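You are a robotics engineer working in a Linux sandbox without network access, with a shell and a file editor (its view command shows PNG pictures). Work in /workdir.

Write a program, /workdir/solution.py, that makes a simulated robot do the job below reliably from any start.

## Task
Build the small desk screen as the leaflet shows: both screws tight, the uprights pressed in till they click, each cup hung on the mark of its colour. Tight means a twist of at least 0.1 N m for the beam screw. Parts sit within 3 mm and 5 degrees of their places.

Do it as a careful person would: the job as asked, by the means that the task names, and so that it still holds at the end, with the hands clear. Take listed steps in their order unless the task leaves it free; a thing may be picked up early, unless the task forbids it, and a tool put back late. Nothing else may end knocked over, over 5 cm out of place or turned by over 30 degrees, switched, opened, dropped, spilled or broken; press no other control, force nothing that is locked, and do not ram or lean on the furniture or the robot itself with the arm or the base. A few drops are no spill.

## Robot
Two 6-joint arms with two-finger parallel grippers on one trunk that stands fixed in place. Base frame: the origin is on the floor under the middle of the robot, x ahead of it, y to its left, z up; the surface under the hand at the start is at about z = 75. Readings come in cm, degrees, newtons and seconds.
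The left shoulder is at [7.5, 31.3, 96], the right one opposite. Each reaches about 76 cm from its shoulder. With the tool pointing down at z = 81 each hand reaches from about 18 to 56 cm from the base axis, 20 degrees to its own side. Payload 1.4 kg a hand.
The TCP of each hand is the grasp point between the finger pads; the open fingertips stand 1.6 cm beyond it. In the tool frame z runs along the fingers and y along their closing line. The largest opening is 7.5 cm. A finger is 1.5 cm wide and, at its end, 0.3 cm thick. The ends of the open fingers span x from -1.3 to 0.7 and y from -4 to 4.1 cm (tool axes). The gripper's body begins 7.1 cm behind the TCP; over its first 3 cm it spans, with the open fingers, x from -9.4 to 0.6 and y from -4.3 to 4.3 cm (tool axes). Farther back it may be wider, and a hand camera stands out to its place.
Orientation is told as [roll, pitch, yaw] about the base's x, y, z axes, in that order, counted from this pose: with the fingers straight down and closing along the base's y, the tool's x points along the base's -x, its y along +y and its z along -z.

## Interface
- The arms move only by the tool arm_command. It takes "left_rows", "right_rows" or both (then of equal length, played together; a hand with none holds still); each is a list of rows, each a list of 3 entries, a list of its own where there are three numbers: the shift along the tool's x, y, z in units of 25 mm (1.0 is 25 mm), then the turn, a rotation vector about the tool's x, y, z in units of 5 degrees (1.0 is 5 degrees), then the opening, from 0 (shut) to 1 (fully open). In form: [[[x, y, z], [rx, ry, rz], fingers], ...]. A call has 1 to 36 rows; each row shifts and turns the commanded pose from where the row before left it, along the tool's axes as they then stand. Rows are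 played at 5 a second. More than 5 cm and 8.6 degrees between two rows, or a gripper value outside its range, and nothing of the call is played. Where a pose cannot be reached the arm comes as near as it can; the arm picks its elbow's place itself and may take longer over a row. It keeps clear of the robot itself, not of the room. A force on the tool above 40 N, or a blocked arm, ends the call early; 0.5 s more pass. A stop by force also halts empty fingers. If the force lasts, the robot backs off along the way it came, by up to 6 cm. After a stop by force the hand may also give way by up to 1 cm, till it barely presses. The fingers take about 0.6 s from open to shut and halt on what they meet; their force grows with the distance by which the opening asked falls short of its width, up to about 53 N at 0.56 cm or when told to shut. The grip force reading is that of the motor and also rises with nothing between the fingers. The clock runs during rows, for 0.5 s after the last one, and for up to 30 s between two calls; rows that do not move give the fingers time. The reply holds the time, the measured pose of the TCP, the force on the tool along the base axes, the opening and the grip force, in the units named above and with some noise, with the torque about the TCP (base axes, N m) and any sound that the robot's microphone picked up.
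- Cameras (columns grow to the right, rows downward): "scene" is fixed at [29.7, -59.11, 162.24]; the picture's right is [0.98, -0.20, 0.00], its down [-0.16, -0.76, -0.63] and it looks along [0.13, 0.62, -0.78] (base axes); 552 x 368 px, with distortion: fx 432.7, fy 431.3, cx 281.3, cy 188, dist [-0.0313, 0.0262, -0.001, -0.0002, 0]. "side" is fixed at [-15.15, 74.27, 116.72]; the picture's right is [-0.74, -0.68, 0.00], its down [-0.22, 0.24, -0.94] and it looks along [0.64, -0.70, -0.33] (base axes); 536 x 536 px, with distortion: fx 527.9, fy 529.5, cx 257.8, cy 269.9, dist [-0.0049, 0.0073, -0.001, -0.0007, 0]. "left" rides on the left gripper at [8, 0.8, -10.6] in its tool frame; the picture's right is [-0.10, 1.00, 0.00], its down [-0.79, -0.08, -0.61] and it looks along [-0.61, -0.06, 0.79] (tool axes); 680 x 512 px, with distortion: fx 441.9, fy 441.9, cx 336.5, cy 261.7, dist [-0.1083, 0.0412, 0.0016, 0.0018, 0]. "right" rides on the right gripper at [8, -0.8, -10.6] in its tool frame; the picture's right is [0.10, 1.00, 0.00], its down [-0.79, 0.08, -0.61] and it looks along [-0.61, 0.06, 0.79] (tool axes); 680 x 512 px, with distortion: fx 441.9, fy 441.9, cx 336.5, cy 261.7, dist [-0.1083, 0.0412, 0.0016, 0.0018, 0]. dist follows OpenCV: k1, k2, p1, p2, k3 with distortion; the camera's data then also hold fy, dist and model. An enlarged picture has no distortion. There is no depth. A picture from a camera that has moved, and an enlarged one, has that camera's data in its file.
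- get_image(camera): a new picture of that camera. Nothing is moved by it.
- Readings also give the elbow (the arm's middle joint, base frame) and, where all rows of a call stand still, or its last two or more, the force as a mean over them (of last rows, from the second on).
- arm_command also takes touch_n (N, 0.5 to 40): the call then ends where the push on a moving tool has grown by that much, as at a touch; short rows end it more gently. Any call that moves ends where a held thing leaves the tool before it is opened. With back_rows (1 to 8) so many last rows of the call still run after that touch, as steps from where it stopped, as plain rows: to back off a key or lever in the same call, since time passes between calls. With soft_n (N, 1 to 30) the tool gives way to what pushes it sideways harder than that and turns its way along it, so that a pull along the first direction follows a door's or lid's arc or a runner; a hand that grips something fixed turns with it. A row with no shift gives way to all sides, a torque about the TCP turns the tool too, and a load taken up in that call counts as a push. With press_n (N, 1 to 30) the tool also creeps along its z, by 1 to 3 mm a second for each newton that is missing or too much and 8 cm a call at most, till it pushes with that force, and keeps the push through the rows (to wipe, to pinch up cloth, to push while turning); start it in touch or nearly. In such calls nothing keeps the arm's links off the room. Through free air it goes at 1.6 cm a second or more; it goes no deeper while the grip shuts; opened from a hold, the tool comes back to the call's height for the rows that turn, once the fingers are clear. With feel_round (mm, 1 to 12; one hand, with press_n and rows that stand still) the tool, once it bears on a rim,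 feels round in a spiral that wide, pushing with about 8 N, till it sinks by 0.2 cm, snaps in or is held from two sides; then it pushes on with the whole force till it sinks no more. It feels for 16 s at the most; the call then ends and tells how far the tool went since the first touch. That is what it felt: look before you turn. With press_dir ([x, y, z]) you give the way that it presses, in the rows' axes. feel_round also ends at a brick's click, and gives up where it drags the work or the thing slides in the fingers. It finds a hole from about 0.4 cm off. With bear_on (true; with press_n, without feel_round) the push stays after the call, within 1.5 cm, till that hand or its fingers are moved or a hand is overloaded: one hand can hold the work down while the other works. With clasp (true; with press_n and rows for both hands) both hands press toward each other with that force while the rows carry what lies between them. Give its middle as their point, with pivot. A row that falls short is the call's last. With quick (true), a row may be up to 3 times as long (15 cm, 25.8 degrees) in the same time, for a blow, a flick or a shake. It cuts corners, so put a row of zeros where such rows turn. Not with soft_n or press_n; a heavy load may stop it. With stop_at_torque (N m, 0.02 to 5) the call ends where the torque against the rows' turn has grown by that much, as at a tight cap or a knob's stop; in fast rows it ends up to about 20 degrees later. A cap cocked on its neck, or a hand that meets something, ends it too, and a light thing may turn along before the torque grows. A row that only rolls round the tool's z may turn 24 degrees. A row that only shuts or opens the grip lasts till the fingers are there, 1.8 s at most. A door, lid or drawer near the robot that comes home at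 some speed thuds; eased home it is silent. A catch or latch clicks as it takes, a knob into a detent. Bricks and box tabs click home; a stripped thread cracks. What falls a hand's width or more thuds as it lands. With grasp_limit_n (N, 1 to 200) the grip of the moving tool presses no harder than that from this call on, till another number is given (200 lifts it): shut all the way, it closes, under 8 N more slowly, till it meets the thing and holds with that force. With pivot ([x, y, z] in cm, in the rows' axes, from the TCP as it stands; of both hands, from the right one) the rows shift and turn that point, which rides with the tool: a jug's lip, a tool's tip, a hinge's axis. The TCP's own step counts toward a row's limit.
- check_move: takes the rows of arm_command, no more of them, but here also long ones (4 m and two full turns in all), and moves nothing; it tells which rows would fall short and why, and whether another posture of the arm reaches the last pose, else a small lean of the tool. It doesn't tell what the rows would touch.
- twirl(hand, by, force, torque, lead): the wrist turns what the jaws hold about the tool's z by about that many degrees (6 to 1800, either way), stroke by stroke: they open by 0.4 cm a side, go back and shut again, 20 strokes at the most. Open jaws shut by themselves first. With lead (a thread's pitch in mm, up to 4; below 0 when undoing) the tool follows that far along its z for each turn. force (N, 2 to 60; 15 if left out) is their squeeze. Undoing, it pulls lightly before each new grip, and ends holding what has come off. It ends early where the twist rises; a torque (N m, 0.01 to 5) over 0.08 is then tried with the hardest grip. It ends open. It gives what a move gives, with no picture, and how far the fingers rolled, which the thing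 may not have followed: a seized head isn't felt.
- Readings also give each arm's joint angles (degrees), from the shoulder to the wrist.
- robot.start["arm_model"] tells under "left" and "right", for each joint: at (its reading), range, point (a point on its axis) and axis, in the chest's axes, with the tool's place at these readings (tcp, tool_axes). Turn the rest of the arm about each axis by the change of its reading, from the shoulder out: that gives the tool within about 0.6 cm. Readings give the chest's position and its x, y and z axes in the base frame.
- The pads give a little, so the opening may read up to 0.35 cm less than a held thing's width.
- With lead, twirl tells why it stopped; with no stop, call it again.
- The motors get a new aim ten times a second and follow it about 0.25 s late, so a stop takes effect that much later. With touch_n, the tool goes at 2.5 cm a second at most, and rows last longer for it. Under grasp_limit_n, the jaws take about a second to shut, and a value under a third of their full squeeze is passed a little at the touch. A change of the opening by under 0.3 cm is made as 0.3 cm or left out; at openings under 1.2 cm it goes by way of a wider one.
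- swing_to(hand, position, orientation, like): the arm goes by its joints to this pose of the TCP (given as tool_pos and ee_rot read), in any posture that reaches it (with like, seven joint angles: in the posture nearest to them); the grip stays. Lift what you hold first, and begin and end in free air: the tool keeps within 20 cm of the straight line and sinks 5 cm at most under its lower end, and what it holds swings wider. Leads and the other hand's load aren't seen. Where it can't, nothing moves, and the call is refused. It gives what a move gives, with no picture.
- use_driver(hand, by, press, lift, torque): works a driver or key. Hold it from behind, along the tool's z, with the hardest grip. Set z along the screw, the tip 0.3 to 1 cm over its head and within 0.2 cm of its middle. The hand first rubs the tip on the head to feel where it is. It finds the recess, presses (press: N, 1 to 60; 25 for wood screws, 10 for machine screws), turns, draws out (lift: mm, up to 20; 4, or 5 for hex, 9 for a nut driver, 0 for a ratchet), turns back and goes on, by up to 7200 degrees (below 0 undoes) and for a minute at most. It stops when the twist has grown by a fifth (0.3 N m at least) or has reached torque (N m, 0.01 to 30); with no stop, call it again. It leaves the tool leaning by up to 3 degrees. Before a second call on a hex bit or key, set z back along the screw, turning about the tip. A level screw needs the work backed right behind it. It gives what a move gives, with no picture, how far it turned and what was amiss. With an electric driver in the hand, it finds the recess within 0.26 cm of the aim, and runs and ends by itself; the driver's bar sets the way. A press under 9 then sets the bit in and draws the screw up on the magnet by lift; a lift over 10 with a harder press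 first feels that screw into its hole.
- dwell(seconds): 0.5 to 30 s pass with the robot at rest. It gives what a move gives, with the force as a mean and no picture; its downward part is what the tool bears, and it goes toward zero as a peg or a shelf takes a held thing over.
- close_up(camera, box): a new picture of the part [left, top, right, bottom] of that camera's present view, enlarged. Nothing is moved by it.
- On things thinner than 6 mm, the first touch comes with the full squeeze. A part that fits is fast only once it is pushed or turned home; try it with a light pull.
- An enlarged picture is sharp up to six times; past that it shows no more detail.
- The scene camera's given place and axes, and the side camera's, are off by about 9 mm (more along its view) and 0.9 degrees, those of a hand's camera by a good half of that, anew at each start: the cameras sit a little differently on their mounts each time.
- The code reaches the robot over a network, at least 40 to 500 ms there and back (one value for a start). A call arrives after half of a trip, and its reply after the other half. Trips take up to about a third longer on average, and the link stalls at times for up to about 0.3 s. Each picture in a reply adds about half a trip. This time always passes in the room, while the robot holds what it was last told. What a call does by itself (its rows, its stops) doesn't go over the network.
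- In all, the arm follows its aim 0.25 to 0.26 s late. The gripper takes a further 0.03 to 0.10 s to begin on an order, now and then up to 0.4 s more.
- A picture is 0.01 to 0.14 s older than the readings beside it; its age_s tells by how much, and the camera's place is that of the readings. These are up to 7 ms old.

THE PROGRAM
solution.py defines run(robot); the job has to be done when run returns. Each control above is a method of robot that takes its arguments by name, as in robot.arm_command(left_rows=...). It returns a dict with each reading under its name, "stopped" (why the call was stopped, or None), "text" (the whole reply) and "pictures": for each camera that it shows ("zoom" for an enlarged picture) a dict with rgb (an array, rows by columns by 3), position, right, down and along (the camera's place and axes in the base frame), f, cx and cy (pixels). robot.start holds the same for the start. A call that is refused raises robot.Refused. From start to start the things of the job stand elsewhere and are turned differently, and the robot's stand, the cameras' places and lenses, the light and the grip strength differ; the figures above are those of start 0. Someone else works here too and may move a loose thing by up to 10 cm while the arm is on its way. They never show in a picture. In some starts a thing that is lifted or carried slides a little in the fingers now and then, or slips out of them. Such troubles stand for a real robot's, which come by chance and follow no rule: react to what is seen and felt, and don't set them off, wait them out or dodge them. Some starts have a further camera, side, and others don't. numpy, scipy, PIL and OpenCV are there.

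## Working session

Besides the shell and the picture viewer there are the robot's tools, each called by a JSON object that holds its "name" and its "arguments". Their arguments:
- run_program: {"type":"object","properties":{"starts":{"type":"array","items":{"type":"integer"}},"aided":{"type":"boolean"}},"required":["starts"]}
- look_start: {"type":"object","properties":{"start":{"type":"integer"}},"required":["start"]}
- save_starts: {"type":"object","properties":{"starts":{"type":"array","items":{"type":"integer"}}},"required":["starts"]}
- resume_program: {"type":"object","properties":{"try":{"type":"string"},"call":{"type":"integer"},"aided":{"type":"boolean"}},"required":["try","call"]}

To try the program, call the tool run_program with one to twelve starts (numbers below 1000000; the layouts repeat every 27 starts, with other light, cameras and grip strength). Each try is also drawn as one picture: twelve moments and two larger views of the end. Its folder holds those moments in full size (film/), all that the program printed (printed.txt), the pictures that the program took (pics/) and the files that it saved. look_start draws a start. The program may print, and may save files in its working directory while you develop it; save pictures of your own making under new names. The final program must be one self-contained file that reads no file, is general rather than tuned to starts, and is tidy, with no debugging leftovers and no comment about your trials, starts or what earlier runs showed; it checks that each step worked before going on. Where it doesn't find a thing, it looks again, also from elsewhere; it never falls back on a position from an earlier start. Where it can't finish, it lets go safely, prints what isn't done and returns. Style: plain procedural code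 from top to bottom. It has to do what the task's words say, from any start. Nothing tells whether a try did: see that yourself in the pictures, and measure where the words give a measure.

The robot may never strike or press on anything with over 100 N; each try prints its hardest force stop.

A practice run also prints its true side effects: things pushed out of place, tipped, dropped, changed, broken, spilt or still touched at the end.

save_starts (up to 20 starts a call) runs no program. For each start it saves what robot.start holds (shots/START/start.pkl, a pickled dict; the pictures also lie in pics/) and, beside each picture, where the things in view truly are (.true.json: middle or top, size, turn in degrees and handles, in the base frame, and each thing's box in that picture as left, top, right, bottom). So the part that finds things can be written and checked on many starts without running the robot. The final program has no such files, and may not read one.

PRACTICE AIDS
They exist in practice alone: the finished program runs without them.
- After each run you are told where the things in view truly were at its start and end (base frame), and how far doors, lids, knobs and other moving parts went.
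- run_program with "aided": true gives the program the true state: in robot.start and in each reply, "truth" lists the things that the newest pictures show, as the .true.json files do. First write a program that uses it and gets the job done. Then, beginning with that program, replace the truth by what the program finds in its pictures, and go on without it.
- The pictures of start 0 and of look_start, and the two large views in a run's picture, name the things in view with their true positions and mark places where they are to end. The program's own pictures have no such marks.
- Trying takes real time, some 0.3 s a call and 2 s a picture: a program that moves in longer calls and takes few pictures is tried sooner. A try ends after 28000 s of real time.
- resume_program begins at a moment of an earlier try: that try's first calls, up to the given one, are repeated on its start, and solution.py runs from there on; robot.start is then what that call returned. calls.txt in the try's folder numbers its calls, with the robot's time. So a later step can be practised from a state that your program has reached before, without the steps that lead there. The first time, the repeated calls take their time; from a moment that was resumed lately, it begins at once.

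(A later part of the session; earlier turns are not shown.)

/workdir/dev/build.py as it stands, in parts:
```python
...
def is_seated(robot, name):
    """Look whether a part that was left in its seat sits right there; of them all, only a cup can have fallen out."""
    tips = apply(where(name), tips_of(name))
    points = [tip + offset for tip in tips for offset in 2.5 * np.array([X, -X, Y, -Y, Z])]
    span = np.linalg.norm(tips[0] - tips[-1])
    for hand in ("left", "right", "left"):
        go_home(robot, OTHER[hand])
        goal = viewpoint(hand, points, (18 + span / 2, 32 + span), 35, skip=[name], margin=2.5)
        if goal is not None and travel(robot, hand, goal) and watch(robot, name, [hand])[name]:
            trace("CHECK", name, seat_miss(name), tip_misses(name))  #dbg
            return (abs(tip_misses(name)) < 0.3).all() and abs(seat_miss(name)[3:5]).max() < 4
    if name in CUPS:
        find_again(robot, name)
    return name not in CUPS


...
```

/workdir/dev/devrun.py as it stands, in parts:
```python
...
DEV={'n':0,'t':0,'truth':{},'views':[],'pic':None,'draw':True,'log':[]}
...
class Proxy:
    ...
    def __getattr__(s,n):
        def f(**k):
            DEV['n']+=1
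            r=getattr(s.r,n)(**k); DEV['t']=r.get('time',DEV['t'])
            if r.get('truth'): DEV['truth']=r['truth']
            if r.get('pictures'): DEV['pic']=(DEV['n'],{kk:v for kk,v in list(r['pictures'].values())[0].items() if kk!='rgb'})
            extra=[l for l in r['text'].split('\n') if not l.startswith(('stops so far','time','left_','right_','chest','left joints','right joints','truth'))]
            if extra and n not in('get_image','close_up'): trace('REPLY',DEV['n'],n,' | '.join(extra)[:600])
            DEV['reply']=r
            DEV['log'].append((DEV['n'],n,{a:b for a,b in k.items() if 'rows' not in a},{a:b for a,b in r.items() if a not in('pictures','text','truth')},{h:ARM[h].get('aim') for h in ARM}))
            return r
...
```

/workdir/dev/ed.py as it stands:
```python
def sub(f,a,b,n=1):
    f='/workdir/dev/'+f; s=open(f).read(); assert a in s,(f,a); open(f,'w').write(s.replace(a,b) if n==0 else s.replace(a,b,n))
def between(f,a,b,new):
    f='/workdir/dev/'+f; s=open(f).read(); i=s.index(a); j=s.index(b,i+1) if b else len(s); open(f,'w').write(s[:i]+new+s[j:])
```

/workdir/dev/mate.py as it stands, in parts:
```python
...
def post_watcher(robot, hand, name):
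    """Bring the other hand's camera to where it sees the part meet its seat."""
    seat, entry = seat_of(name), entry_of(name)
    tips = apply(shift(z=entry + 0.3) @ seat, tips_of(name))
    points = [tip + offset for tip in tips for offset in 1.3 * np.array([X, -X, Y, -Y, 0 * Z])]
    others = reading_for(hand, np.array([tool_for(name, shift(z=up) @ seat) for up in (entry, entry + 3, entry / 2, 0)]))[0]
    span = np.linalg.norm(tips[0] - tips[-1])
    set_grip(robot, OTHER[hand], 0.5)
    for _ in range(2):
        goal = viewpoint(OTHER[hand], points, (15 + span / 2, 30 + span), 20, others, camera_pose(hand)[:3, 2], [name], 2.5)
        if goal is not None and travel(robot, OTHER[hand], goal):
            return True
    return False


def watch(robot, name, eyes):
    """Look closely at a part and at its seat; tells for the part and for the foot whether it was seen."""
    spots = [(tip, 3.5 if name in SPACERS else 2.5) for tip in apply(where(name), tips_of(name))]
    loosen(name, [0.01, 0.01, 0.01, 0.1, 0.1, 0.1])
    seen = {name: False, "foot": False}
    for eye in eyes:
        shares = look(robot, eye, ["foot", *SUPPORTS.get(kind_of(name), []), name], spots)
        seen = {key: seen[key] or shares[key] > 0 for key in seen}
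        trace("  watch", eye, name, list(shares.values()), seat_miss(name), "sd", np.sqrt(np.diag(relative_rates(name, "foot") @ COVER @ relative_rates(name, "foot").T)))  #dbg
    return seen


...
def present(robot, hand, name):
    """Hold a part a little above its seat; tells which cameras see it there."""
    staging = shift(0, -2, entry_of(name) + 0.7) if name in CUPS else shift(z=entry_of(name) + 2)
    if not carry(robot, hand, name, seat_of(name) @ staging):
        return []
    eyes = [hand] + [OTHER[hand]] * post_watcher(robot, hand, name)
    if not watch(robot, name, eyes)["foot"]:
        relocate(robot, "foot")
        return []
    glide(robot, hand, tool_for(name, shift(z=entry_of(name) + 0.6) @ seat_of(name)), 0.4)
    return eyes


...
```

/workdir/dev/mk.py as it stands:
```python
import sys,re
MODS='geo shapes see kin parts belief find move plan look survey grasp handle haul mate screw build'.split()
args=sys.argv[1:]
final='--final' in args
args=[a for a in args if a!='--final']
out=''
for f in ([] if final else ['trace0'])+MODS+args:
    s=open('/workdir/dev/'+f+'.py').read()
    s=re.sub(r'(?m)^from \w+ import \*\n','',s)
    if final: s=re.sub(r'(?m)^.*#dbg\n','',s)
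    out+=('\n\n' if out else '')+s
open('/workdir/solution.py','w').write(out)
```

```bash
cd /workdir/dev; cat handle.py haul.py screw.py
```

```text
from grasp import *
# ---------------------------------------------------------------- taking and setting down

GENTLE = {"slat": 30, "cup": 25}
PINCH_ROOM = np.array([0.2, 0.12, 0.12, 2, 2, 2])


def neighbours(name):
    """The things on the table nearest to this one, which steady the camera's pose in a picture of it."""
    others = [other for other in riders_of(None) if other != name]
    return sorted(others, key=lambda other: np.linalg.norm((where(name) - where(other))[:3, 3]))[:3]


def go_home(robot, hand):
    home = HOME + [35 * SIDE[hand], 0, 0, 0, 0, 0]
    return joint_distance(ARM[hand]["read"], home) < 3 or travel(robot, hand, home)


def tool_for(name, place):
    """The pose of the tool at which the part that it holds is at this place in the room."""
    return place @ inverse(PLACE[name])


def small_spot(name):
    return [(where(name)[:3, 3], 2.5)] if name in SCREWS else []


def is_there(robot, hand, name):
    """Look whether a thing is still where it was, and learn its place more exactly."""
    view = take_view(robot, hand)
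    views = [view] + take_close_views(robot, hand, view, small_spot(name))
    for other in neighbours(name):
        follow(hand, views, other, 0.65, other == CARRIER[name])
    loosen(name, [0.05, 0.05, 0.02, 2 if name in SLATS else 0.2, 0.1, 0.3])
    share = follow(hand, views, name, 0.55, True)
    show(hand, views)  #dbg
    trace("  is there", name, share)  #dbg
    return share > 0


def draw_back(robot, hand):
    glide(robot, hand, way_out(hand, where(hand), ARM[hand]["width"], surroundings(hand)), 0.6)


def inspect(robot, name):
    """Look at a thing from up to two good viewpoints; tells whether it is there."""
    points = apply(where(name), 1.15 * outer_points(name))
    for across in (None, RANDOM.normal(size=3)):
        hand = nearer_hand(points.mean(0))
        goal = viewpoint(hand, points[RANDOM.integers(len(points), size=24)], (20, 55), 50, across=across, skip=[name])
        if goal is not None and travel(robot, hand, goal) and is_there(robot, hand, name):
            return True
    return False


def relocate(robot, name):
    """Make sure where a thing is that was not seen in its place; tells whether it is known again."""
    for thing in (CARRIER[name], name):
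        if thing and not inspect(robot, thing):
            return find_again(robot, thing)
    return True


def reach_for(robot, name, grasp):
    """Bring the open fingers round a thing; tells whether that went as planned."""
    hand, tool, opening = grasp["hand"], grasp["tool"], opening_for(grasp["width"])
    go_home(robot, OTHER[hand])
    before = where(name)
    above = gap(before @ tool, way_out(hand, before @ tool, opening, surroundings(hand)))
    ARM[hand]["grip"] = opening
    if not travel_to(robot, hand, before @ tool @ nudge(above)):
        return False
    for part in (1, 0.3):
        if part < 1 or np.linalg.norm(gap(where(hand), where(name) @ tool @ nudge(above))[:3]) > 1.5:
            glide(robot, hand, where(name) @ tool @ nudge(above * part))
        if not is_there(robot, hand, name):
            glide(robot, hand, where(name) @ tool @ nudge(above))
            relocate(robot, name)
            return False
    glide(robot, hand, shift(z=0.15) @ where(name) @ tool, 0.5)
    settle(robot, hand, where(name) @ tool, np.eye(4), PINCH_ROOM * (0.4 if name in SCREWS else 1))
    return True


def let_go(robot, hand, name, carrier):
    """Open the fingers and draw the hand away."""
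    relax(robot, hand)
    if CARRIER[name] == hand:
        attach(name, carrier)
    set_grip(robot, hand, opening_for(ARM[hand]["held"]), grasp_limit_n=200)
    draw_back(robot, hand)


def grip(robot, name, grasp):
    """Shut the fingers on a thing; tells whether they stopped at its width."""
    hand = grasp["hand"]
    set_grip(robot, hand, 0, grasp_limit_n=GENTLE.get(kind_of(name), 200))
    play(robot, hand, [ARM[hand]["aim"]] * 3)
    ARM[hand].update(held=grasp["width"], dropped=False)
    trace("  gripped", name, ARM[hand]["width"], grasp["width"], gap(where(name) @ grasp["tool"], where(hand)))  #dbg
    return abs(ARM[hand]["width"] - grasp["width"] + 0.15) < 0.5


def still_held(robot, hand, name):
    """Check that a part is in the hand yet, and search for it if it has slipped out."""
    if not ARM[hand]["dropped"] and ARM[hand]["width"] > ARM[hand]["held"] - 0.7:
        return True
    trace("DROPPED", name, ARM[hand]["width"], where(name)[:3, 3], truth_list())  #dbg
    checkpoint("dropped_" + name)  #dbg
    take_aim(robot, hand)
    find_again(robot, name)
    return False


def take(robot, name, grasp, lift=4):
    """Pick a part up; tells whether it is in the hand."""
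    hand = grasp["hand"]
    if not reach_for(robot, name, grasp):
        return False
    if not grip(robot, name, grasp):
        let_go(robot, hand, name, None)
        relocate(robot, name)
        return False
    attach(name, hand)
    loosen(name, [0.12, 0.12, 0.08, 3 if name in SLATS else 1.5, 1.5, 1.5])
    glide(robot, hand, shift(z=1.5) @ where(hand), 0.4)
    glide(robot, hand, shift(z=lift - 1.5) @ where(hand), 0.6)
    if not still_held(robot, hand, name):
        return False
    look(robot, hand, [name], small_spot(name))
    trace("  in hand", name, gap(inverse(grasp["tool"]), PLACE[name]), ARM[hand]["width"])  #dbg
    return True


def carry(robot, hand, name, place):
    """Carry the part in the hand through free air to this place; tells whether it got there."""
    for _ in range(3):
        arrived = travel_to(robot, hand, tool_for(name, place))
        if not still_held(robot, hand, name):
            return False
        loosen_grip(name, 0.12, 1)
        if arrived:
            return True
    return False


def set_down(robot, hand, name, place):
    """Carry a part to a place on the table and leave it there."""
    if not carry(robot, hand, name, shift(z=3) @ place):
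        return False
    look(robot, hand, [name])
    glide(robot, hand, tool_for(name, shift(z=-0.3) @ place), 0.4)
    let_go(robot, hand, name, None)
    loosen(name, [0.3, 0.3, 0.3, 2, 2, 2])
    suppose(name, None, place, np.where(np.tile(abs(place[2, :3]) > 0.9, 2), [0.01] * 3 + [90] * 3, [9] * 3 + [0.02] * 3))
    return is_there(robot, hand, name) or relocate(robot, name)


def put_aside(robot, hand):
    """Put down whatever the hand still holds, at the nearest free place that it reaches."""
    name = held_by(hand)
    if name:
        ways = [way for way in lying_ways(name) if tilt_of(way) < 1] or lying_ways(name)
        poses, cost = (column[:1500] for column in free_places(name, ways, surroundings(None, [name, "table"])))
        ease = tool_ease(hand, poses @ inverse(PLACE[name]), ARM[hand]["held"], surroundings(hand), 4)
        for choice in np.argsort(cost - 2 * np.minimum(ease, 6))[:3]:
            if held_by(hand) and ease[choice] > 0:
                set_down(robot, hand, name, poses[choice])


def move_part(robot, name, place):
    """Bring a part to another place on the table; tells whether it is there."""
    grasp = best_grasp(name, place @ likenesses(name), 4)
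    return grasp["appeal"] > HOPELESS and take(robot, name, grasp) and set_down(robot, grasp["hand"], name, grasp["goal"])
from handle import *
# ---------------------------------------------------------------- bringing the foot within reach
# Pulled by one stud, the foot trails like a cart whose axle lies TRAIL behind that stud.

TRAIL = 18.0
SITE, SITE_ROOM = np.array([39.5, 1.0, -145.0]), np.array([2.5, 3.0, 14.0])
IN_THE_WAY = ["rail", "beam"] + list(CUPS)
SCREEN = [box((-21, -8, 0), (21, 8, 1)), box((-21, -3, 0), (21, 3, 22))]


def trailing_places(foot, tracks):
    """The foot's places (x, y, yaw) as its stud follows each of the tracks."""
    axle, places = apply(foot, (STUD - TRAIL, 0, 0))[:2], []
    for stud in np.moveaxis(tracks, -2, 0):
        along = unit(stud - axle)
        axle = stud - TRAIL * along
        places.append(np.concatenate([stud - STUD * along, np.degrees(np.arctan2(along[..., 1:], along[..., :1]))], -1))
    return np.stack(places, -2)


def plan_haul(skip):
    """Places through which the foot can be pulled to the building site, clear of the things that stay."""
    foot = where("foot")
    start, part = stud_of(foot)[:2], np.linspace(0, 1, 25)[1:, None]
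    ends = stud_of(flat_poses(SITE))[:2] + RANDOM.normal(size=(1500, 1, 2)) * 3.5
    bends = RANDOM.normal(size=(1500, 1, 2)) * np.linalg.norm(ends - start, axis=-1, keepdims=True) / 6
    places = trailing_places(foot, start + (ends - start) * part + 4 * part * (1 - part) * bends)
    cost = (((places[:, -1] - SITE) / SITE_ROOM) ** 2).sum(1) + (bends[:, 0] ** 2).sum(1) / 20
    places, cost = places[np.argsort(cost)[:200]], np.sort(cost)[:200]
    rim = [(x, y, 0.5) for x in np.linspace(-17, 17, 12) for y in (-5, 5)] + [(x, y, 0.5) for x in (-19, 19) for y in (-2, 2)]
    poses = shift(z=TABLE) @ flat_poses(places[:, 1::2])
    points = np.array(rim) @ poses[..., :3, :3].swapaxes(-1, -2) + poses[..., None, :3, 3]
    nearest = np.min([thing_distance(points, *group).min(-1) for group in surroundings("right", skip + ["foot", "table", "leaflet", "screwdriver"])], 0)
    cost += 3 * np.maximum(2.5 - nearest.min(1), 0) ** 2 + np.maximum(4 - nearest[:, -1], 0) ** 2
    cost += np.maximum(21 - points[:, -1, :24, 0].min(1), 0) ** 2
    trace("  haul plan", places[cost.argmin(), -1], cost.min(), nearest[cost.argmin()].min())  #dbg
    return shift(z=TABLE) @ flat_poses(places[cost.argmin()])


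def swept_space(poses, tool):
    """Spheres that the foot and the hand on its stud pass through."""
    centres, radii = body_spheres(arm_frames("right", reading_for("right", poses @ tool)[0]), 2)
    plate = np.vstack([apply(T, [(x, y, 1) for x in range(-18, 19, 3) for y in (-3, 3)]) for T in poses])
    low = centres[..., 2] - radii < TABLE + 12
    return np.vstack([plate, centres[low]]), np.r_[np.full(len(plate), 2.5), (radii + 0 * low)[low]]


def clear_the_way(robot):
    """Set aside the parts that lie where the foot has to pass."""
    poses = np.vstack([where("foot")[None], plan_haul(IN_THE_WAY)])
    swept = swept_space(poses, choose_grasp("right", "foot", poses[-1:], 0, IN_THE_WAY)["tool"])
    for name in 3 * IN_THE_WAY:
        if name in PLACE and sphere_distance(apply(where(name), outer_points(name)), *swept).min() < 1.2:
            place, worth = choose_stopover(name, lying_ways(name)[:1], poses[-1] @ SEATS[name], 3, swept, [(poses[-1], SCREEN)])
            if worth > HOPELESS:
                move_part(robot, name, place)
            for hand in HANDS:
                put_aside(robot, hand)
            checkpoint("parked_" + name)  #dbg


def stud_of(foot):
    return foot[..., :3, 3] + STUD * foot[..., :3, 0]


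def trail_to(stud):
    """The foot's pose once its stud has been pulled straight to this point."""
    track = np.linspace(stud_of(where("foot")), stud, 5)[1:, :2]
    return shift(z=TABLE) @ flat_poses(trailing_places(where("foot"), track)[-1])


def drag_foot(robot, poses):
    """Pull the foot through these poses with the hand that grips its stud, pushing as hard as it takes."""
    tool, force = inverse(where("foot")) @ where("right"), 9.0
    for _ in range(10):
        stud = stud_of(where("foot"))
        ahead = np.linalg.norm(stud_of(poses) - stud, axis=1)
        if ahead[-1] < 1 or ahead.argmin() == len(poses) - 1 or ARM["right"]["width"] < 0.8:
            break
        goal = trail_to(stud_of(poses[np.flatnonzero(ahead < max(3.5, ahead.min() + 1)).max()]))
        heading = unit(stud_of(goal) - stud)
        glide(robot, "right", goal @ tool, 0.7, force * heading)
        reached = stud_of(where("right") @ inverse(tool))
        force = min(force + 1.5 * (stud_of(goal) - reached) @ heading, 22)
        PLACE["foot"] = trail_to(reached)
        loosen_flat("foot", 0.8, 3)
        loosen(("right", "slack"), [0.2, 0.2, 0.2, 0.6, 0.6, 0.3])
        look(robot, "right", ["foot"])
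        trace("  haul", where("foot")[:2, 3], yaw_of(where("foot")), "force", force, "slip", gap(where("foot") @ tool, where("right")), ARM["right"]["width"])  #dbg


def haul_foot(robot):
    """Pull the foot by its right stud, a stretch at a time, to where both hands can work on it."""
    for _ in range(10):
        poses = plan_haul([])
        lengths = np.linalg.norm(stud_of(poses) - stud_of(where("foot")), axis=1)
        if lengths[-1] < 2:
            return True
        poses = poses[lengths < 0.01 + lengths[-1] / np.ceil(lengths[-1] / 13)]
        grasp = choose_grasp("right", "foot", shift(-5) @ poses[-1:], 0)
        if reach_for(robot, "foot", grasp):
            if grip(robot, "foot", grasp):
                drag_foot(robot, poses)
            let_go(robot, "right", "foot", None)
            loosen_flat("foot", 0.5, 2)
            if not is_there(robot, "right", "foot"):
                relocate(robot, "foot")
        if "foot" not in PLACE:
            break
    return False
from mate import *
# ---------------------------------------------------------------- turning a screw with the fingers
# The tool leans so that its fingertips are right under the wrist, which can then roll it round the screw by itself.

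TIGHT, WRIST_DRAG = 0.115, 0.05
LONG_STROKE, SHORT_STROKE = (84, 28, -28, -84), (27, 9, -9, -27)
RUNNING_TWISTS = []
HEAD_GRASP = grasp_pose((0, 0, 0), 0, 11) @ shift(-0.25, 0, -1.65)


def wrist_stroke(hand, read, rolls):
    """Readings that follow on from read, with the wrist at each of the rolls and the fingertips in their place."""
    pivot, reads = inverse(HEAD_GRASP), []
    goal = (arm_frames(hand, read)[6] @ pivot)[:3, 3]
    for roll in rolls:
        read = np.r_[read[:5], roll]
        for _ in range(4):
            frames = arm_frames(hand, read)
            point = (frames[6] @ pivot)[:3, 3]
            read[3:5] += np.linalg.solve(joint_rates(frames, shift(*point))[:2, 3:5], (goal - point)[:2])
        reads.append(read)
    return np.array(reads)


def stroke_start(hand, name, height, roll):
    """The tool's pose at which a stroke begins, with the fingertips this high above the beam."""
    head = seat_of(name)[:3, 3] + (height + 0.22) * Z
    out = head - BASE[hand]
    middle = reading_for(hand, flat_pose(*head[:2], np.degrees(np.arctan2(out[1], out[0])), head[2]) @ HEAD_GRASP)[0]
    return arm_frames(hand, wrist_stroke(hand, middle, [roll])[0])[6]


def roll_to(robot, hand, roll, push=0 * Z):
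    read = ARM[hand]["read"]
    return track(robot, hand, wrist_stroke(hand, read, np.linspace(read[5], roll, 3 + int(abs(roll - read[5]) / 8))[1:]), push)


def head_height(robot, hand, name):
    """Look how far a screw still stands out of the beam."""
    loosen(name, [0, 0, 0.05, 0, 0, 0])
    look(robot, hand, ["foot", "beam", name], small_spot(name))
    return seat_miss(name)[2]


def pinch_head(robot, hand, name, roll):
    """Set the fingertips on the beam beside a screw's head, with the wrist at this roll, and shut them."""
    roll_to(robot, hand, roll)
    take_aim(robot, hand)
    head_height(robot, hand, name)
    goal = stroke_start(hand, name, 0.08, roll)
    tip = inverse(goal) @ shift(*(goal @ inverse(HEAD_GRASP))[:3, 3])
    settle(robot, hand, goal @ tip, tip, [0.1, 0.1, 0.1, 3, 3, 10], 6)
    play(robot, hand, [rest_aim(hand, ARM[hand]["read"]) + SHOULDER * (FRICTION + 0.6)] * 2)
    set_grip(robot, hand, 0)


def turn_head(robot, hand, name, rolls):
    """Pinch the head and turn it from the first of the rolls to the last; gives the twist that is felt at each of the others."""
    pinch_head(robot, hand, name, rolls[0])
    twists = []
    for roll in rolls[1:]:
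        if 0.75 < ARM[hand]["width"] < 1.2 and not ARM[hand]["lost"]:
            reply = roll_to(robot, hand, roll, -3.5 * Z)
            lever = (where(hand) - seat_of(name))[:3, 3] / 100
            twists.append(reply[hand + "_ft_torque"][2] + np.cross(lever, reply[hand + "_ft_force"])[2])
    PLACE[name] = PLACE[name] @ shift(z=-np.clip((rolls[0] - ARM[hand]["read"][5]) / 3600, 0, max(seat_miss(name)[2], 0)))
    trace("STROKE", "h", seat_miss(name)[2], screws_truth(), "w", ARM[hand]["width"], np.array(twists), "head", apply(inverse(where(hand)), seat_of(name)[:3, 3]))  #dbg
    relax(robot, hand)
    set_grip(robot, hand, 2.6)
    take_aim(robot, hand)
    after_contact(hand)
    return np.array(twists)


def tighten(robot, hand, name):
    """Turn a screw down till its head is on the beam and, in three strokes, resists with more than the twist asked for."""
    ARM[hand]["grip"] = 2.6
    if not travel_to(robot, hand, stroke_start(hand, name, 2.5, LONG_STROKE[0])):
        return False
    head_height(robot, hand, name)
    glide(robot, hand, stroke_start(hand, name, 0.4, LONG_STROKE[0]), 0.4)
    near, firm = False, 0
    for _ in range(24):
        twists = turn_head(robot, hand, name, SHORT_STROKE if near else LONG_STROKE)
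        if seat_miss(name)[2] > 0.2:
            RUNNING_TWISTS.extend(twists)
        elif len(twists):
            excess = twists - np.median(RUNNING_TWISTS + [WRIST_DRAG])
            firm += len(excess) > 1 and excess.mean() > TIGHT
            near = excess[-1] > TIGHT / 2 or excess.mean() > TIGHT / 2
        if firm == 3:
            break
    glide(robot, hand, shift(z=3) @ where(hand), 0.6)
    return firm > 0
```

```bash
cd /workdir/dev; cat find.py; cat trace0.py; cat dry.py
```

```text
from belief import *
# ---------------------------------------------------------------- finding and following things in pictures
# A colour is told against the table's: log red over green, log blue over green, log brightness,
# then how far its hue and its brightness may stray.

COLOURS = {"grey": (-0.16, 0.20, 0.12, 0.07, 0.35), "white": (-0.15, 0.23, 0.58, 0.07, 0.3), "dark": (-0.17, 0.27, -0.55, 0.08, 0.6),
           "teal": (-0.69, 0.24, 0, 0.2, 0.7), "brown": (0.13, 0.08, -0.13, 0.06, 0.5), "beige": (-0.09, 0.11, 0.44, 0.06, 0.3),
           "wood": (0.11, -0.11, 0.14, 0.07, 0.4), "blue": (-0.72, 0.77, 0.1, 0.3, 1), "yellow": (0.08, -1.1, 0.2, 0.5, 1),
           "red": (0.9, 0.14, 0.2, 0.35, 1), "slate": (-0.17, 0.25, -0.35, 0.09, 0.9)}
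TABLE_TOP = np.array([[17, -55], [82, 68]])
FURNITURE = {"table": box((19, -90, 60), (100, 90, TABLE)), "shelf": box((-40, -70, 60), (14.5, 70, 90.5)),
             "trunk": box((-40, -15, 60), (9, 15, 150)), "leaflet": box((67, -40, TABLE), (95, 11, 108)),
             "screwdriver": box((60, -44, TABLE), (70, -12, 78.3))}
GLIMPSES = {}
FIT_FLOOR = np.diag(np.repeat([0.008, 0.03], 3) ** 2)
END_ON_DOUBT = np.diag(np.square([0.5, 0.02, 0.4, 1, 1.5, 0.1]))


def solids_in_view(hand, skip=()):
    """Everything that may hide something, in the axes of this hand's camera."""
    solids = [solid for other in HANDS for solid in body_solids(arm_frames(other), ARM[other]["width"], other != hand)]
    for name in PLACE:
        if name not in skip:
            T = where(name)
            solids += [(T,) + solid for solid in SHAPES[name]["solids"]]
    to_camera = inverse(camera_pose(hand))
    return [(to_camera @ solid[0],) + solid[1:] for solid in solids]


def rays_through(view, pixels):
    lens = np.array([[view["f"][0], 0, view["centre"][0]], [0, view["f"][1], view["centre"][1]], [0, 0, 1]])
    flat = cv2.undistortPoints(np.asarray(pixels, float)[:, None, :], lens, view["dist"])[:, 0]
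    return np.c_[flat, np.ones(len(flat))]


def points_at_height(camera, rays, height):
    rays = rays @ camera[:3, :3].T
    return camera[:3, 3] + rays * ((height - camera[2, 3]) / np.minimum(rays[:, 2], -0.05))[:, None]


def on_table(points):
    return ((points[..., :2] > TABLE_TOP[0]) & (points[..., :2] < TABLE_TOP[1])).all(-1)


def bare_pixels(hand, view):
    """A mask, at a quarter of the size, of where no known thing stands before the table, and one of the table itself."""
    rows, columns = np.mgrid[2:view["size"][1]:4, 2:view["size"][0]:4]
    camera = camera_pose(hand)
    points = points_at_height(camera, rays_through(view, np.c_[columns.ravel(), rows.ravel()]), TABLE)
    furniture = [(inverse(camera),) + FURNITURE[key] for key in ("shelf", "leaflet")]
    bare = ~hidden(apply(inverse(camera), points), solids_in_view(hand) + furniture)
    return bare.reshape(rows.shape), (bare & on_table(points)).reshape(rows.shape)


def colour_shades(hand, view):
    """The picture's colours against the table's, at a quarter of the size."""
    level = np.log(cv2.blur(view["smooth"], (3, 3))[2::4, 2::4] + 3)
    shades = np.dstack([level[..., 0] - level[..., 1], level[..., 2] - level[..., 1], level.max(2)])
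    table = bare_pixels(hand, view)[1]
    return shades - np.median(shades[table] if table.sum() > 200 else shades.reshape(-1, 3), axis=0)


def colour_match(shades, colour):
    red, blue, bright, hue_room, bright_room = COLOURS[colour]
    miss = (((shades - (red, blue, bright)) / (hue_room, hue_room, bright_room)) ** 2).sum(-1)
    return 1 / (1 + (miss / 2) ** 2)


def quarter_lookup(image, at):
    u, v = np.moveaxis(np.clip(at / 4, 0, np.array(image.shape[1::-1]) - 1).astype(int), -1, 0)
    return image[v, u]


def pose_scores(view, bare, matches, outline, rows, poses, width):
    """How well edges and colours bear out each of many poses, given in the camera's axes."""
    R, p = poses[:, :3, :3].transpose(0, 2, 1), poses[:, None, :3, 3]
    sight = unit(-p @ poses[:, :3, :3] - rows[:, :3])
    round_side = ~rows[:, 6:9].any(1)
    facing = round_side | (np.maximum((sight * rows[:, 6:9]).sum(-1), (sight * rows[:, 9:12]).sum(-1)) > 0.04)
    out = np.where(round_side[:, None], unit(np.cross(rows[:, 3:6], sight)), unit(rows[:, 6:9] + rows[:, 9:12]))
    points, tangent = (rows[:, :3] + rows[:, 12:13] * out) @ R + p, rows[:, 3:6] @ R
    at = project(view, points)
    along = tangent[..., :2] * points[..., 2:] - points[..., :2] * tangent[..., 2:]
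    near = 1 / (1 + (edge_misses(view, at, along[..., ::-1] * [-1, 1]) / width) ** 2)
    shown = ((at > 0) & (at < view["size"])).all(-1) & quarter_lookup(bare, at)
    weight = facing * abs(rows[:, 13])
    edge_score = (np.where(shown, near, 0.35) * weight).sum(1) / weight.sum(1)
    colour_score = 0
    for colour, spots, share in outline["patches"]:
        at = project(view, spots @ R + p)
        shown = ((at > 0) & (at < view["size"])).all(-1) & quarter_lookup(bare, at)
        colour_score += share * np.where(shown, quarter_lookup(matches[colour], at), 0.3).mean(1)
    return edge_score * colour_score / sum(share for _, _, share in outline["patches"])


def likely_places(hand, view, shades, bare, name, rest):
    """The best few places for a thing that lies as the pose rest says, but anywhere and turned any way."""
    outline, camera = SHAPES[name], camera_pose(hand)
    matches = {colour: colour_match(shades, colour) * bare for colour, _, _ in outline["patches"]}
    colour, spots, _ = outline["patches"][0]
    pixels = np.argwhere(matches[colour] > 0.5)[:, ::-1] * 4 + 2
    if len(pixels) < 6:
        return []
    spots = apply(rest, spots[RANDOM.integers(len(spots), size=3000)])
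    hits = points_at_height(camera, rays_through(view, pixels[RANDOM.integers(len(pixels), size=3000)]), spots[:, 2])
    yaws = RANDOM.uniform(-180, 180, 3000)
    guesses = np.c_[(hits - (flat_poses(np.c_[0 * hits[:, :2], yaws])[:, :3, :3] @ spots[..., None])[..., 0])[:, :2], yaws]
    guesses = guesses[on_table(guesses)]
    if len(guesses) < 30:
        return []
    rows = outline["edges"][RANDOM.permutation(len(outline["edges"]))[:110]]
    length = np.ptp(apply(rest, rows[:, :3])[:, :2], axis=0).max()
    scores = pose_scores(view, bare, matches, outline, rows[:50], inverse(camera) @ flat_poses(guesses) @ rest, 10)
    guesses = guesses[np.argsort(-scores)[:24]]
    for stride, width in ((2, 8), (1.5, 6), (1, 5), (0.6, 4), (0.4, 3), (0.2, 3)):
        steps = RANDOM.normal(size=(24, 30, 3)) * RANDOM.uniform(0.1, 1, (24, 30, 3)) * stride * [max(1, length / 12), 1, 120 / length]
        steps[:, 0] = 0
        steps[..., :2] = steps[..., :2] @ flat_poses(guesses)[:, :2, :2].transpose(0, 2, 1)
        tries = guesses[:, None, :] + steps
        scores = pose_scores(view, bare, matches, outline, rows, inverse(camera) @ flat_poses(tries.reshape(-1, 3)) @ rest, width)
        scores = scores.reshape(24, 30)
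        guesses, scores = tries[np.arange(24), scores.argmax(1)], scores.max(1)
    best = []
    for k in np.argsort(-scores):
        distinct = all(np.hypot(*(guesses[k] - other)[:2]) > 1.5 or abs(wrap(guesses[k][2] - other[2], outline["period"] or 1)) > 20 for other in best)
        if scores[k] > max(0.2, 0.7 * scores.max()) and distinct:
            best.append(guesses[k])
    trace("   likely", name, scores.max(), best[:3])  #dbg
    return [flat_poses(guess) @ rest for guess in best[:3]]


def camera_rates(hand, name):
    rates = error_rates(hand)
    rates[:, SLOT[hand, "mount"]] = carry_over(camera_pose(hand))
    return carry_over(inverse(where(name))) @ (error_rates(name) - rates)


def softened(fit, doubt):
    """A fit whose information allows for errors of this covariance, which its pictures don't show."""
    factor = np.linalg.inv(np.eye(6) + fit["matrix"] @ doubt)
    return {**fit, "matrix": factor @ fit["matrix"], "vector": factor @ fit["vector"]}


def fit_outline(views, outline, expected, rates, solids, widening=0, floor=FIT_FLOOR):
    """Fit an outline to the pictures near where the filter expects it, without changing the filter."""
    cover = rates @ COVER @ rates.T + floor + widening
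    T = search_pose(views, outline, expected, cover, solids, RANDOM)
    T, matrix, vector, share, count = refine_pose(views, outline, T, expected, cover, solids)
    move = gap(expected, T)
    return softened({"rates": rates, "matrix": matrix, "vector": vector + matrix @ move, "pose": T,
                     "share": share, "count": count, "surprise": move @ np.linalg.solve(cover, move)}, floor)


def fit_thing(hand, views, name, widening=0):
    """Fit a thing, as one piece with the parts that ride on it."""
    riders, expected = riders_of(name), inverse(camera_pose(hand)) @ where(name)
    fit = fit_outline(views, group_shape(name, riders), expected, camera_rates(hand, name), solids_in_view(hand, [name, *riders]),
                      widening, FIT_FLOOR * (6 if riders else 1))
    return softened(fit, END_ON_DOUBT) if name in SLATS and CARRIER[name] == hand else fit


def colour_fit(hand, view, shades, name, T):
    """For a thing at T (in the camera's axes): how well its worst patch has its colour, and whether all are in plain sight."""
    solids, matches, plain = solids_in_view(hand, [name]), [], True
    for colour, spots, _ in SHAPES[name]["patches"]:
        points = apply(T, spots)
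        shown = in_picture(view, points, 8) & ~hidden(points, solids)
        plain &= shown.mean() > 0.7 and unit(points.mean(0)) @ camera_pose(hand)[2, :3] < -0.5
        if shown.mean() > 0.3:
            matches.append(colour_match(quarter_lookup(shades, project(view, points[shown])), colour).mean())
    return min(matches, default=1.0), plain


def follow(hand, views, name, least=0.5, may_slip=False):
    """Correct the filter by what the pictures show of a thing; tells the share of its outline that was there.

    Where it may have slipped, in the fingers or on the table, a clearly better fit farther off is taken.
    """
    fit = fit_thing(hand, views, name)
    if may_slip and CARRIER[name] in (None, *HANDS) and fit["count"] >= 12 and (fit["share"] < 0.75 or fit["surprise"] > 25):
        slip = grip_slip(name, 0.6, 5) if CARRIER[name] else flat_slip(name, 0.8, 4)
        wide = max((fit_thing(hand, views, name, size * slip) for size in (0.1, 1)), key=lambda trial: trial["share"])
        if wide["count"] >= 20 and wide["share"] > max(0.62, 0.12 + fit["share"] * (fit["surprise"] < 40)):
            trace("  SLIPPED", hand, name, fit["share"], fit["surprise"], wide["share"], gap(inverse(camera_pose(hand)) @ where(name), wide["pose"]))  #dbg
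            COVER[SLOT[name], SLOT[name]] += slip
            loosen_arms(0.12)
            fit = wide
    good = fit["count"] >= 12 and fit["share"] >= least and fit["surprise"] < 40
    trace("   follow", hand, name, fit["count"], fit["share"], fit["surprise"], gap(inverse(camera_pose(hand)) @ where(name), fit["pose"]), "" if good else "REJECT") if fit["count"] else 0  #dbg
    if good:
        learn(fit["rates"], fit["matrix"], fit["vector"])
    return fit["share"] if good else 0.0


def follow_fingers(hand, view):
    """The fingers in a hand's own picture tell how its camera sits on the mount."""
    expected, rates = inverse(ARM[hand]["mount"]), np.zeros((6, len(COVER)))
    rates[:, SLOT[hand, "mount"]] = -carry_over(ARM[hand]["mount"])
    fit = fit_outline([view], finger_outline(hand, ARM[hand]["width"]), expected, rates, [])
    trace("   fingers", hand, fit["count"], fit["share"], fit["surprise"], gap(camera_mount(hand), inverse(fit["pose"])))  #dbg
    if fit["share"] > 0.5:
        fit = softened(fit, 25 * FIT_FLOOR)
        learn(rates, fit["matrix"], fit["vector"])


def discover(hand, view, shades, name, rests):
    """Search a picture for a thing whose place is not known, and believe in it if outline and colours fit.

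    A thing that fits but is not all in plain sight is only noted among the glimpses.
    """
    bare, best = bare_pixels(hand, view)[0], (0.55, None, None, False)
    for place in [place for rest in rests for place in likely_places(hand, view, shades, bare, name, rest)]:
        believe(name, None, place, np.zeros(6))
        loosen_flat(name, 2.5, 5)
        rates, sight = camera_rates(hand, name), unit((inverse(place) @ camera_pose(hand))[:3, 3])
        across = np.zeros((6, 6))
        across[:3, :3] = (np.eye(3) - np.outer(sight, sight)) / 0.7 ** 2
        cover = rates @ COVER @ rates.T + FIT_FLOOR
        fit = fit_thing(hand, [view], name, np.linalg.inv(np.linalg.inv(cover) + across) - cover)
        colour, plain = colour_fit(hand, view, shades, name, fit["pose"])
        merit = fit["share"] * min(1, 0.5 + colour) * (fit["surprise"] < 25) * (fit["count"] >= 10)
        trace("   discover", name, place[:2, 3], yaw_of(place), fit["count"], "share", fit["share"], "colour", colour, plain, fit["surprise"], "merit", merit)  #dbg
        best = max(best, (merit, place, fit, plain and fit["count"] > 20), key=lambda entry: entry[0])
        forget(name)
    merit, place, fit, plain = best
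    if plain and merit > 0.7:
        believe(name, None, place, np.zeros(6))
        loosen_flat(name, 2.5, 5)
        learn(fit["rates"], fit["matrix"], fit["vector"])
    elif fit:
        GLIMPSES.setdefault(name, []).append((merit * fit["count"] ** 0.3, place))
import numpy as _np
TRACE=[]
def _fmt(x):
    if isinstance(x,(float,_np.floating)): return f'{x:.2f}'
    if isinstance(x,_np.ndarray): return '['+' '.join(f'{v:.2f}' for v in x.ravel())+']'
    if isinstance(x,(list,tuple)): return '('+' '.join(_fmt(v) for v in x)+')'
    return str(x)
def trace(*a):
    s=' '.join(_fmt(x) for x in a)
    if TRACE: TRACE[0].write(s+'\n'); TRACE[0].flush()
def show(*a): pass
def checkpoint(*a): pass
"""Planning-only simulation: python3 dry.py layouts..."""
import sys,re,pickle,time,devlib,numpy as np
MODS='geo shapes see kin parts belief find move plan look survey grasp handle haul mate screw build'.split()
src=''.join(re.sub(r'(?m)^from \w+ import \*\n','',open(f'/workdir/dev/{f}.py').read())+'\n' for f in ['trace0']+MODS)
exec(compile(src,'sol','exec'))
np.set_printoptions(precision=1,suppress=True,linewidth=170)
S={'t':0,'pics':0,'notes':[],'step':'','travel':0}
_trace=trace
def trace(*a):
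    _trace(*a); s=str(a[0])
    if s.startswith(('GLIDE CUT','OUT OF REACH')) or s.startswith('  travel') and a[-1] is None: S['notes'].append(S['step']+':'+s.strip()+' '+a[1])
    if s=='  margin' and a[1]<1: S['notes'].append(S['step']+':m.8')
    if s=='  viewpoint' and len(a)>5 and a[5]<0.3 and held_by(OTHER[a[1]]): S['notes'].append(f"{S['step']}:view {a[5]:.1f}")
    if s=='=====': S['step']=a[1]
    if s=='PUT' and not a[2]: S['notes'].append('FAIL '+a[1])
    if s=='  stopover': S['notes'].append(f"so {a[1][:5]}{a[2][:2].round().astype(int)}e{a[5]:.1f}")
def against_truth(): return []
def screws_truth(): return []
def truth_list(): return []
REPLY={'stopped':None,'text':'heard: snap'}
for h in HANDS: REPLY[h+'_ft_torque']=[0,0,0.3]; REPLY[h+'_ft_force']=[0,0,0]
def play(robot,hand,aims,**o):
    S['t']+=len(aims)/5+0.9; a=ARM[hand]; a['aim']=aims[-1]
    if a['grip']>0: a['width']=a['grip']
    else: a['width']=S.get('w',1.0)
    return REPLY
def track(robot,hand,reads,push=0*Z):
    reads=np.array(reads); a=ARM[hand]; play(robot,hand,list(reads)+[reads[-1]]*3)
    room=np.minimum(reads-LOWEST,HIGHEST-reads).min()
    c=clearance(hand,reads,a['width'],[g for g in surroundings(hand)],None).min()
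    if room<0: S['notes'].append(f"{S['step']}:limit {room:.1f}")
    if c<-0.35: S['notes'].append(f"{S['step']}:touch {hand} {c:.1f}"); _trace('TOUCH',hand,c)
    a['read']=reads[-1]; return REPLY
def take_aim(robot,hand): S['t']+=1.2; ARM[hand].update(aim=ARM[hand]['read'],lost=False)
def settle(robot,hand,goal,tip,room,tries=10):
    S['t']+=5; r,m=reading_for(hand,goal@inverse(tip))
    if m<0: S['notes'].append(f"{S['step']}:settle limit {m:.1f}")
    else: ARM[hand]['read']=r
def dip(robot,hand,name,height):
    S['t']+=4; ARM[hand]['read']=reading_for(hand,shift(z=height-seat_miss(name)[2])@where(hand))[0]
VIEW={'f':np.array([442.,442]),'centre':np.array([336.,261]),'dist':np.array([-.108,.04,0,0,0]),'size':np.array([680,512])}
def count(hand,name):
    return len(visible_edges(VIEW,SHAPES[name],inverse(camera_pose(hand))@where(name),solids_in_view(hand,[name]))['local'])
def look(robot,hand,names,spots=()):
    S['pics']+=1+len(spots); c={n:count(hand,n) for n in names}; _trace('   look',hand,c); return {n:float(c[n]>=12) for n in names}
def is_there(robot,hand,name):
    S['pics']+=1; c=count(hand,name); _trace('   there',hand,name,c)
    if c<12: S['notes'].append(f"{S['step']}:unseen {name} {c}")
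    return True
def relocate(robot,name): S['notes'].append(f"{S['step']}:relocate {name}"); return True
_grip=grip
def grip(robot,name,grasp):
    S['w']=grasp['width']-0.1; S['notes'].append(f"[{name[:2]}{name[-1]} {grasp['hand'][0]}{grasp['appeal']:.0f}]") if grasp['appeal']<2 and name!='foot' else 0
    return _grip(robot,name,grasp)
_pinch=pinch_head
def pinch_head(robot,hand,name,roll):
    S['w']=1.0; _pinch(robot,hand,name,roll); PLACE[name]=PLACE[name]@shift(z=-min(seat_miss(name)[2],0.2)); RUNNING_TWISTS.clear()
_pw=post_watcher
def post_watcher(robot,hand,name):
    ok=_pw(robot,hand,name)
    if not ok: S['notes'].append(f"{name}:no watcher")
    return ok
def survey(robot): return True
def haul_foot(robot):
    r=np.random.default_rng(S['seed']); p=plan_haul([])[-1]
    for _ in range(200):
        believe('foot',None,flat_pose(r.uniform(37,40.5),r.uniform(0,4),r.uniform(-148,-130)),np.full(6,.05))
        if min(thing_distance(apply(where('foot'),outer_points('foot')),*g).min() for g in surroundings('right',['foot','table']))>0.7: break
    else: S['notes'].append('site blocked')
    ARM['right']['read']=HOME+[-35,0,0,0,0,0]; S['t']+=160; return True
def setup(st):
    begin_belief(pickle.load(open(f'/workdir/shots/{st}/start.pkl','rb'))); FIXTURES.clear(); begin_driving(None)
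    for h in HANDS: ARM[h]['read']=HOME+[35*SIDE[h],0,0,0,0,0]
    T=devlib.truth_poses(devlib.truth_of(st)); g=lambda k:[t for n,t in T if n==k]; d=np.full(6,0.05)
    for n in('foot','beam','rail','pen','clip','note'): believe(n,None,g(n)[0],d)
    for n,t in zip(SPACERS,sorted(g('spacer'),key=lambda t:t[0,3])): believe(n,None,t,d)
    for n,t in zip(('teal slat','brown slat','beige slat'),sorted(g('slat'),key=lambda t:t[0,3])): believe(n,None,t,d)
    u=sorted(g('upright'),key=lambda t:t[1,3]); B=u[0]@shift(0.26,-1.5,-2.8); believe('block',None,B,d)
    for n,o in FITTINGS.items(): believe(n,'block',o,d)
    FIXTURES['rest']=(where('brown slat'),REST)
def top(label=''):
    im=np.full((560,400,3),255,np.uint8); P=lambda p:(int((p[0]-10)*4.5),int((66-p[1])*4.5))
    for k,(lo,hi,_) in FURNITURE.items(): cv2.rectangle(im,P(lo),P(hi),(180,180,180))
    for n,(T,sol) in [(n,(where(n),SHAPES[n]['solids'])) for n in PLACE]+list(FIXTURES.items()):
        for lo,hi,_ in sol:
            c=apply(T,[(x,y,z) for x in(lo[0],hi[0]) for y in(lo[1],hi[1]) for z in (lo[2],hi[2])]); cv2.polylines(im,[cv2.convexHull(np.array([P(p) for p in c]))],True,(200,0,0))
        cv2.putText(im,n[:5],P(T[:3,3]),0,0.35,(0,0,255))
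    for h in HANDS: cv2.circle(im,P(BASE[h]+[5,0,0]),4,(0,150,0),-1)
    cv2.putText(im,label,(5,12),0,0.45,(0,0,0)); return im
def checkpoint(tag):
    if tag in('survey','haul','done_upright 2'): cv2.imwrite(f"/tmp/top{S['seed']}_{tag[:4]}.png",top(f"{S['seed']} {tag}")); pickle.dump((ARM,PLACE,CARRIER,FIXTURES),open(f"/tmp/st{S['seed']}_{tag[:4]}.pkl",'wb'))
def load(st,tag):
    setup(st)
    for d,v in zip((ARM,PLACE,CARRIER,FIXTURES),pickle.load(open(f"/tmp/st{st}_{tag}.pkl",'rb'))): d.clear(); d.update(v)
if __name__=='__main__':
  for st in map(int,sys.argv[1:]):
    TRACE[:]=[open(f'/tmp/dry{st}.txt','w')]; S.update(t=0,pics=0,notes=[],step='haul',seed=st); t0=time.process_time(); setup(st); undone=list(SEATS)
    try: build(None,undone)
    except Exception: import traceback; traceback.print_exc()
    notes=[n for i,n in enumerate(S['notes']) if n not in S['notes'][max(0,i-3):i]]
    print(st,'UNDONE' if undone else 'ok',undone[:1],f"t{S['t']:.0f} pics{S['pics']} cpu{time.process_time()-t0:.0f} site",where('foot')[:2,3],round(yaw_of(where('foot'))),'|',' '.join(notes),flush=True)
```

```bash
cd /workdir/dev; python3 - <<'E'
import ed
ed.sub('mate.py','(15 + span / 2, 30 + span), 20,','(15 + span / 2, 42 + span), 20,')
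ed.sub('mate.py','''    """Look closely at a part and at its seat; tells for the part and for the foot whether it was seen."""''','''    """Look closely at a part and at its seat; tells for each of the two whether it was seen."""''')
ed.sub('mate.py','''    seen = {name: False, "foot": False}''','''    seen = {"part": False, "seat": False}''')
ed.sub('mate.py','''        seen = {key: seen[key] or shares[key] > 0 for key in seen}
''','''        for key, share in shares.items():
            seen["part" if key == name else "seat"] |= share > 0
''')
ed.sub('mate.py','''    if not watch(robot, name, eyes)["foot"]:''','''    if not watch(robot, name, eyes)["seat"]:''')
ed.sub('build.py','watch(robot, name, [hand])[name]','watch(robot, name, [hand])["part"]')
ed.sub('devrun.py',"            DEV['n']+=1\n","            DEV['n']+=1\n            if DEV['t']>DEV.get('cap',3400): raise TimeoutError('cap')\n")
E
python3 mk.py devrun x1; (OMP_NUM_THREADS=1 python3 dry.py 1 & OMP_NUM_THREADS=1 python3 dry.py 5; wait)
```

```text
1 ok [] t2042 pics440 cpu101 site [38.8  3.8] -145 | so rail[ 42 -47]e6.4 so beam[ 39 -31]e7.7 so pen[ 32 -38]e5.0 so uprig[50 61]e-56.1 [up1 l1] so brown[41 -8]e5.2 so beige[43 -5]e6.3 so teal [46 -3]e6.3 so pen[ 37 -21]e6.5 note:touch right -0.6 note:touch right -0.5
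5 ok [] t1982 pics435 cpu105 site [39.8  3.2] -139 | so rail[ 37 -36]e6.7 so beam[42 54]e6.7 so pen[23 17]e6.5 so uprig[44 60]e-53.1 so brown[43 -7]e5.2 so beige[48 -1]e6.3 so teal [50  0]e6.3
```

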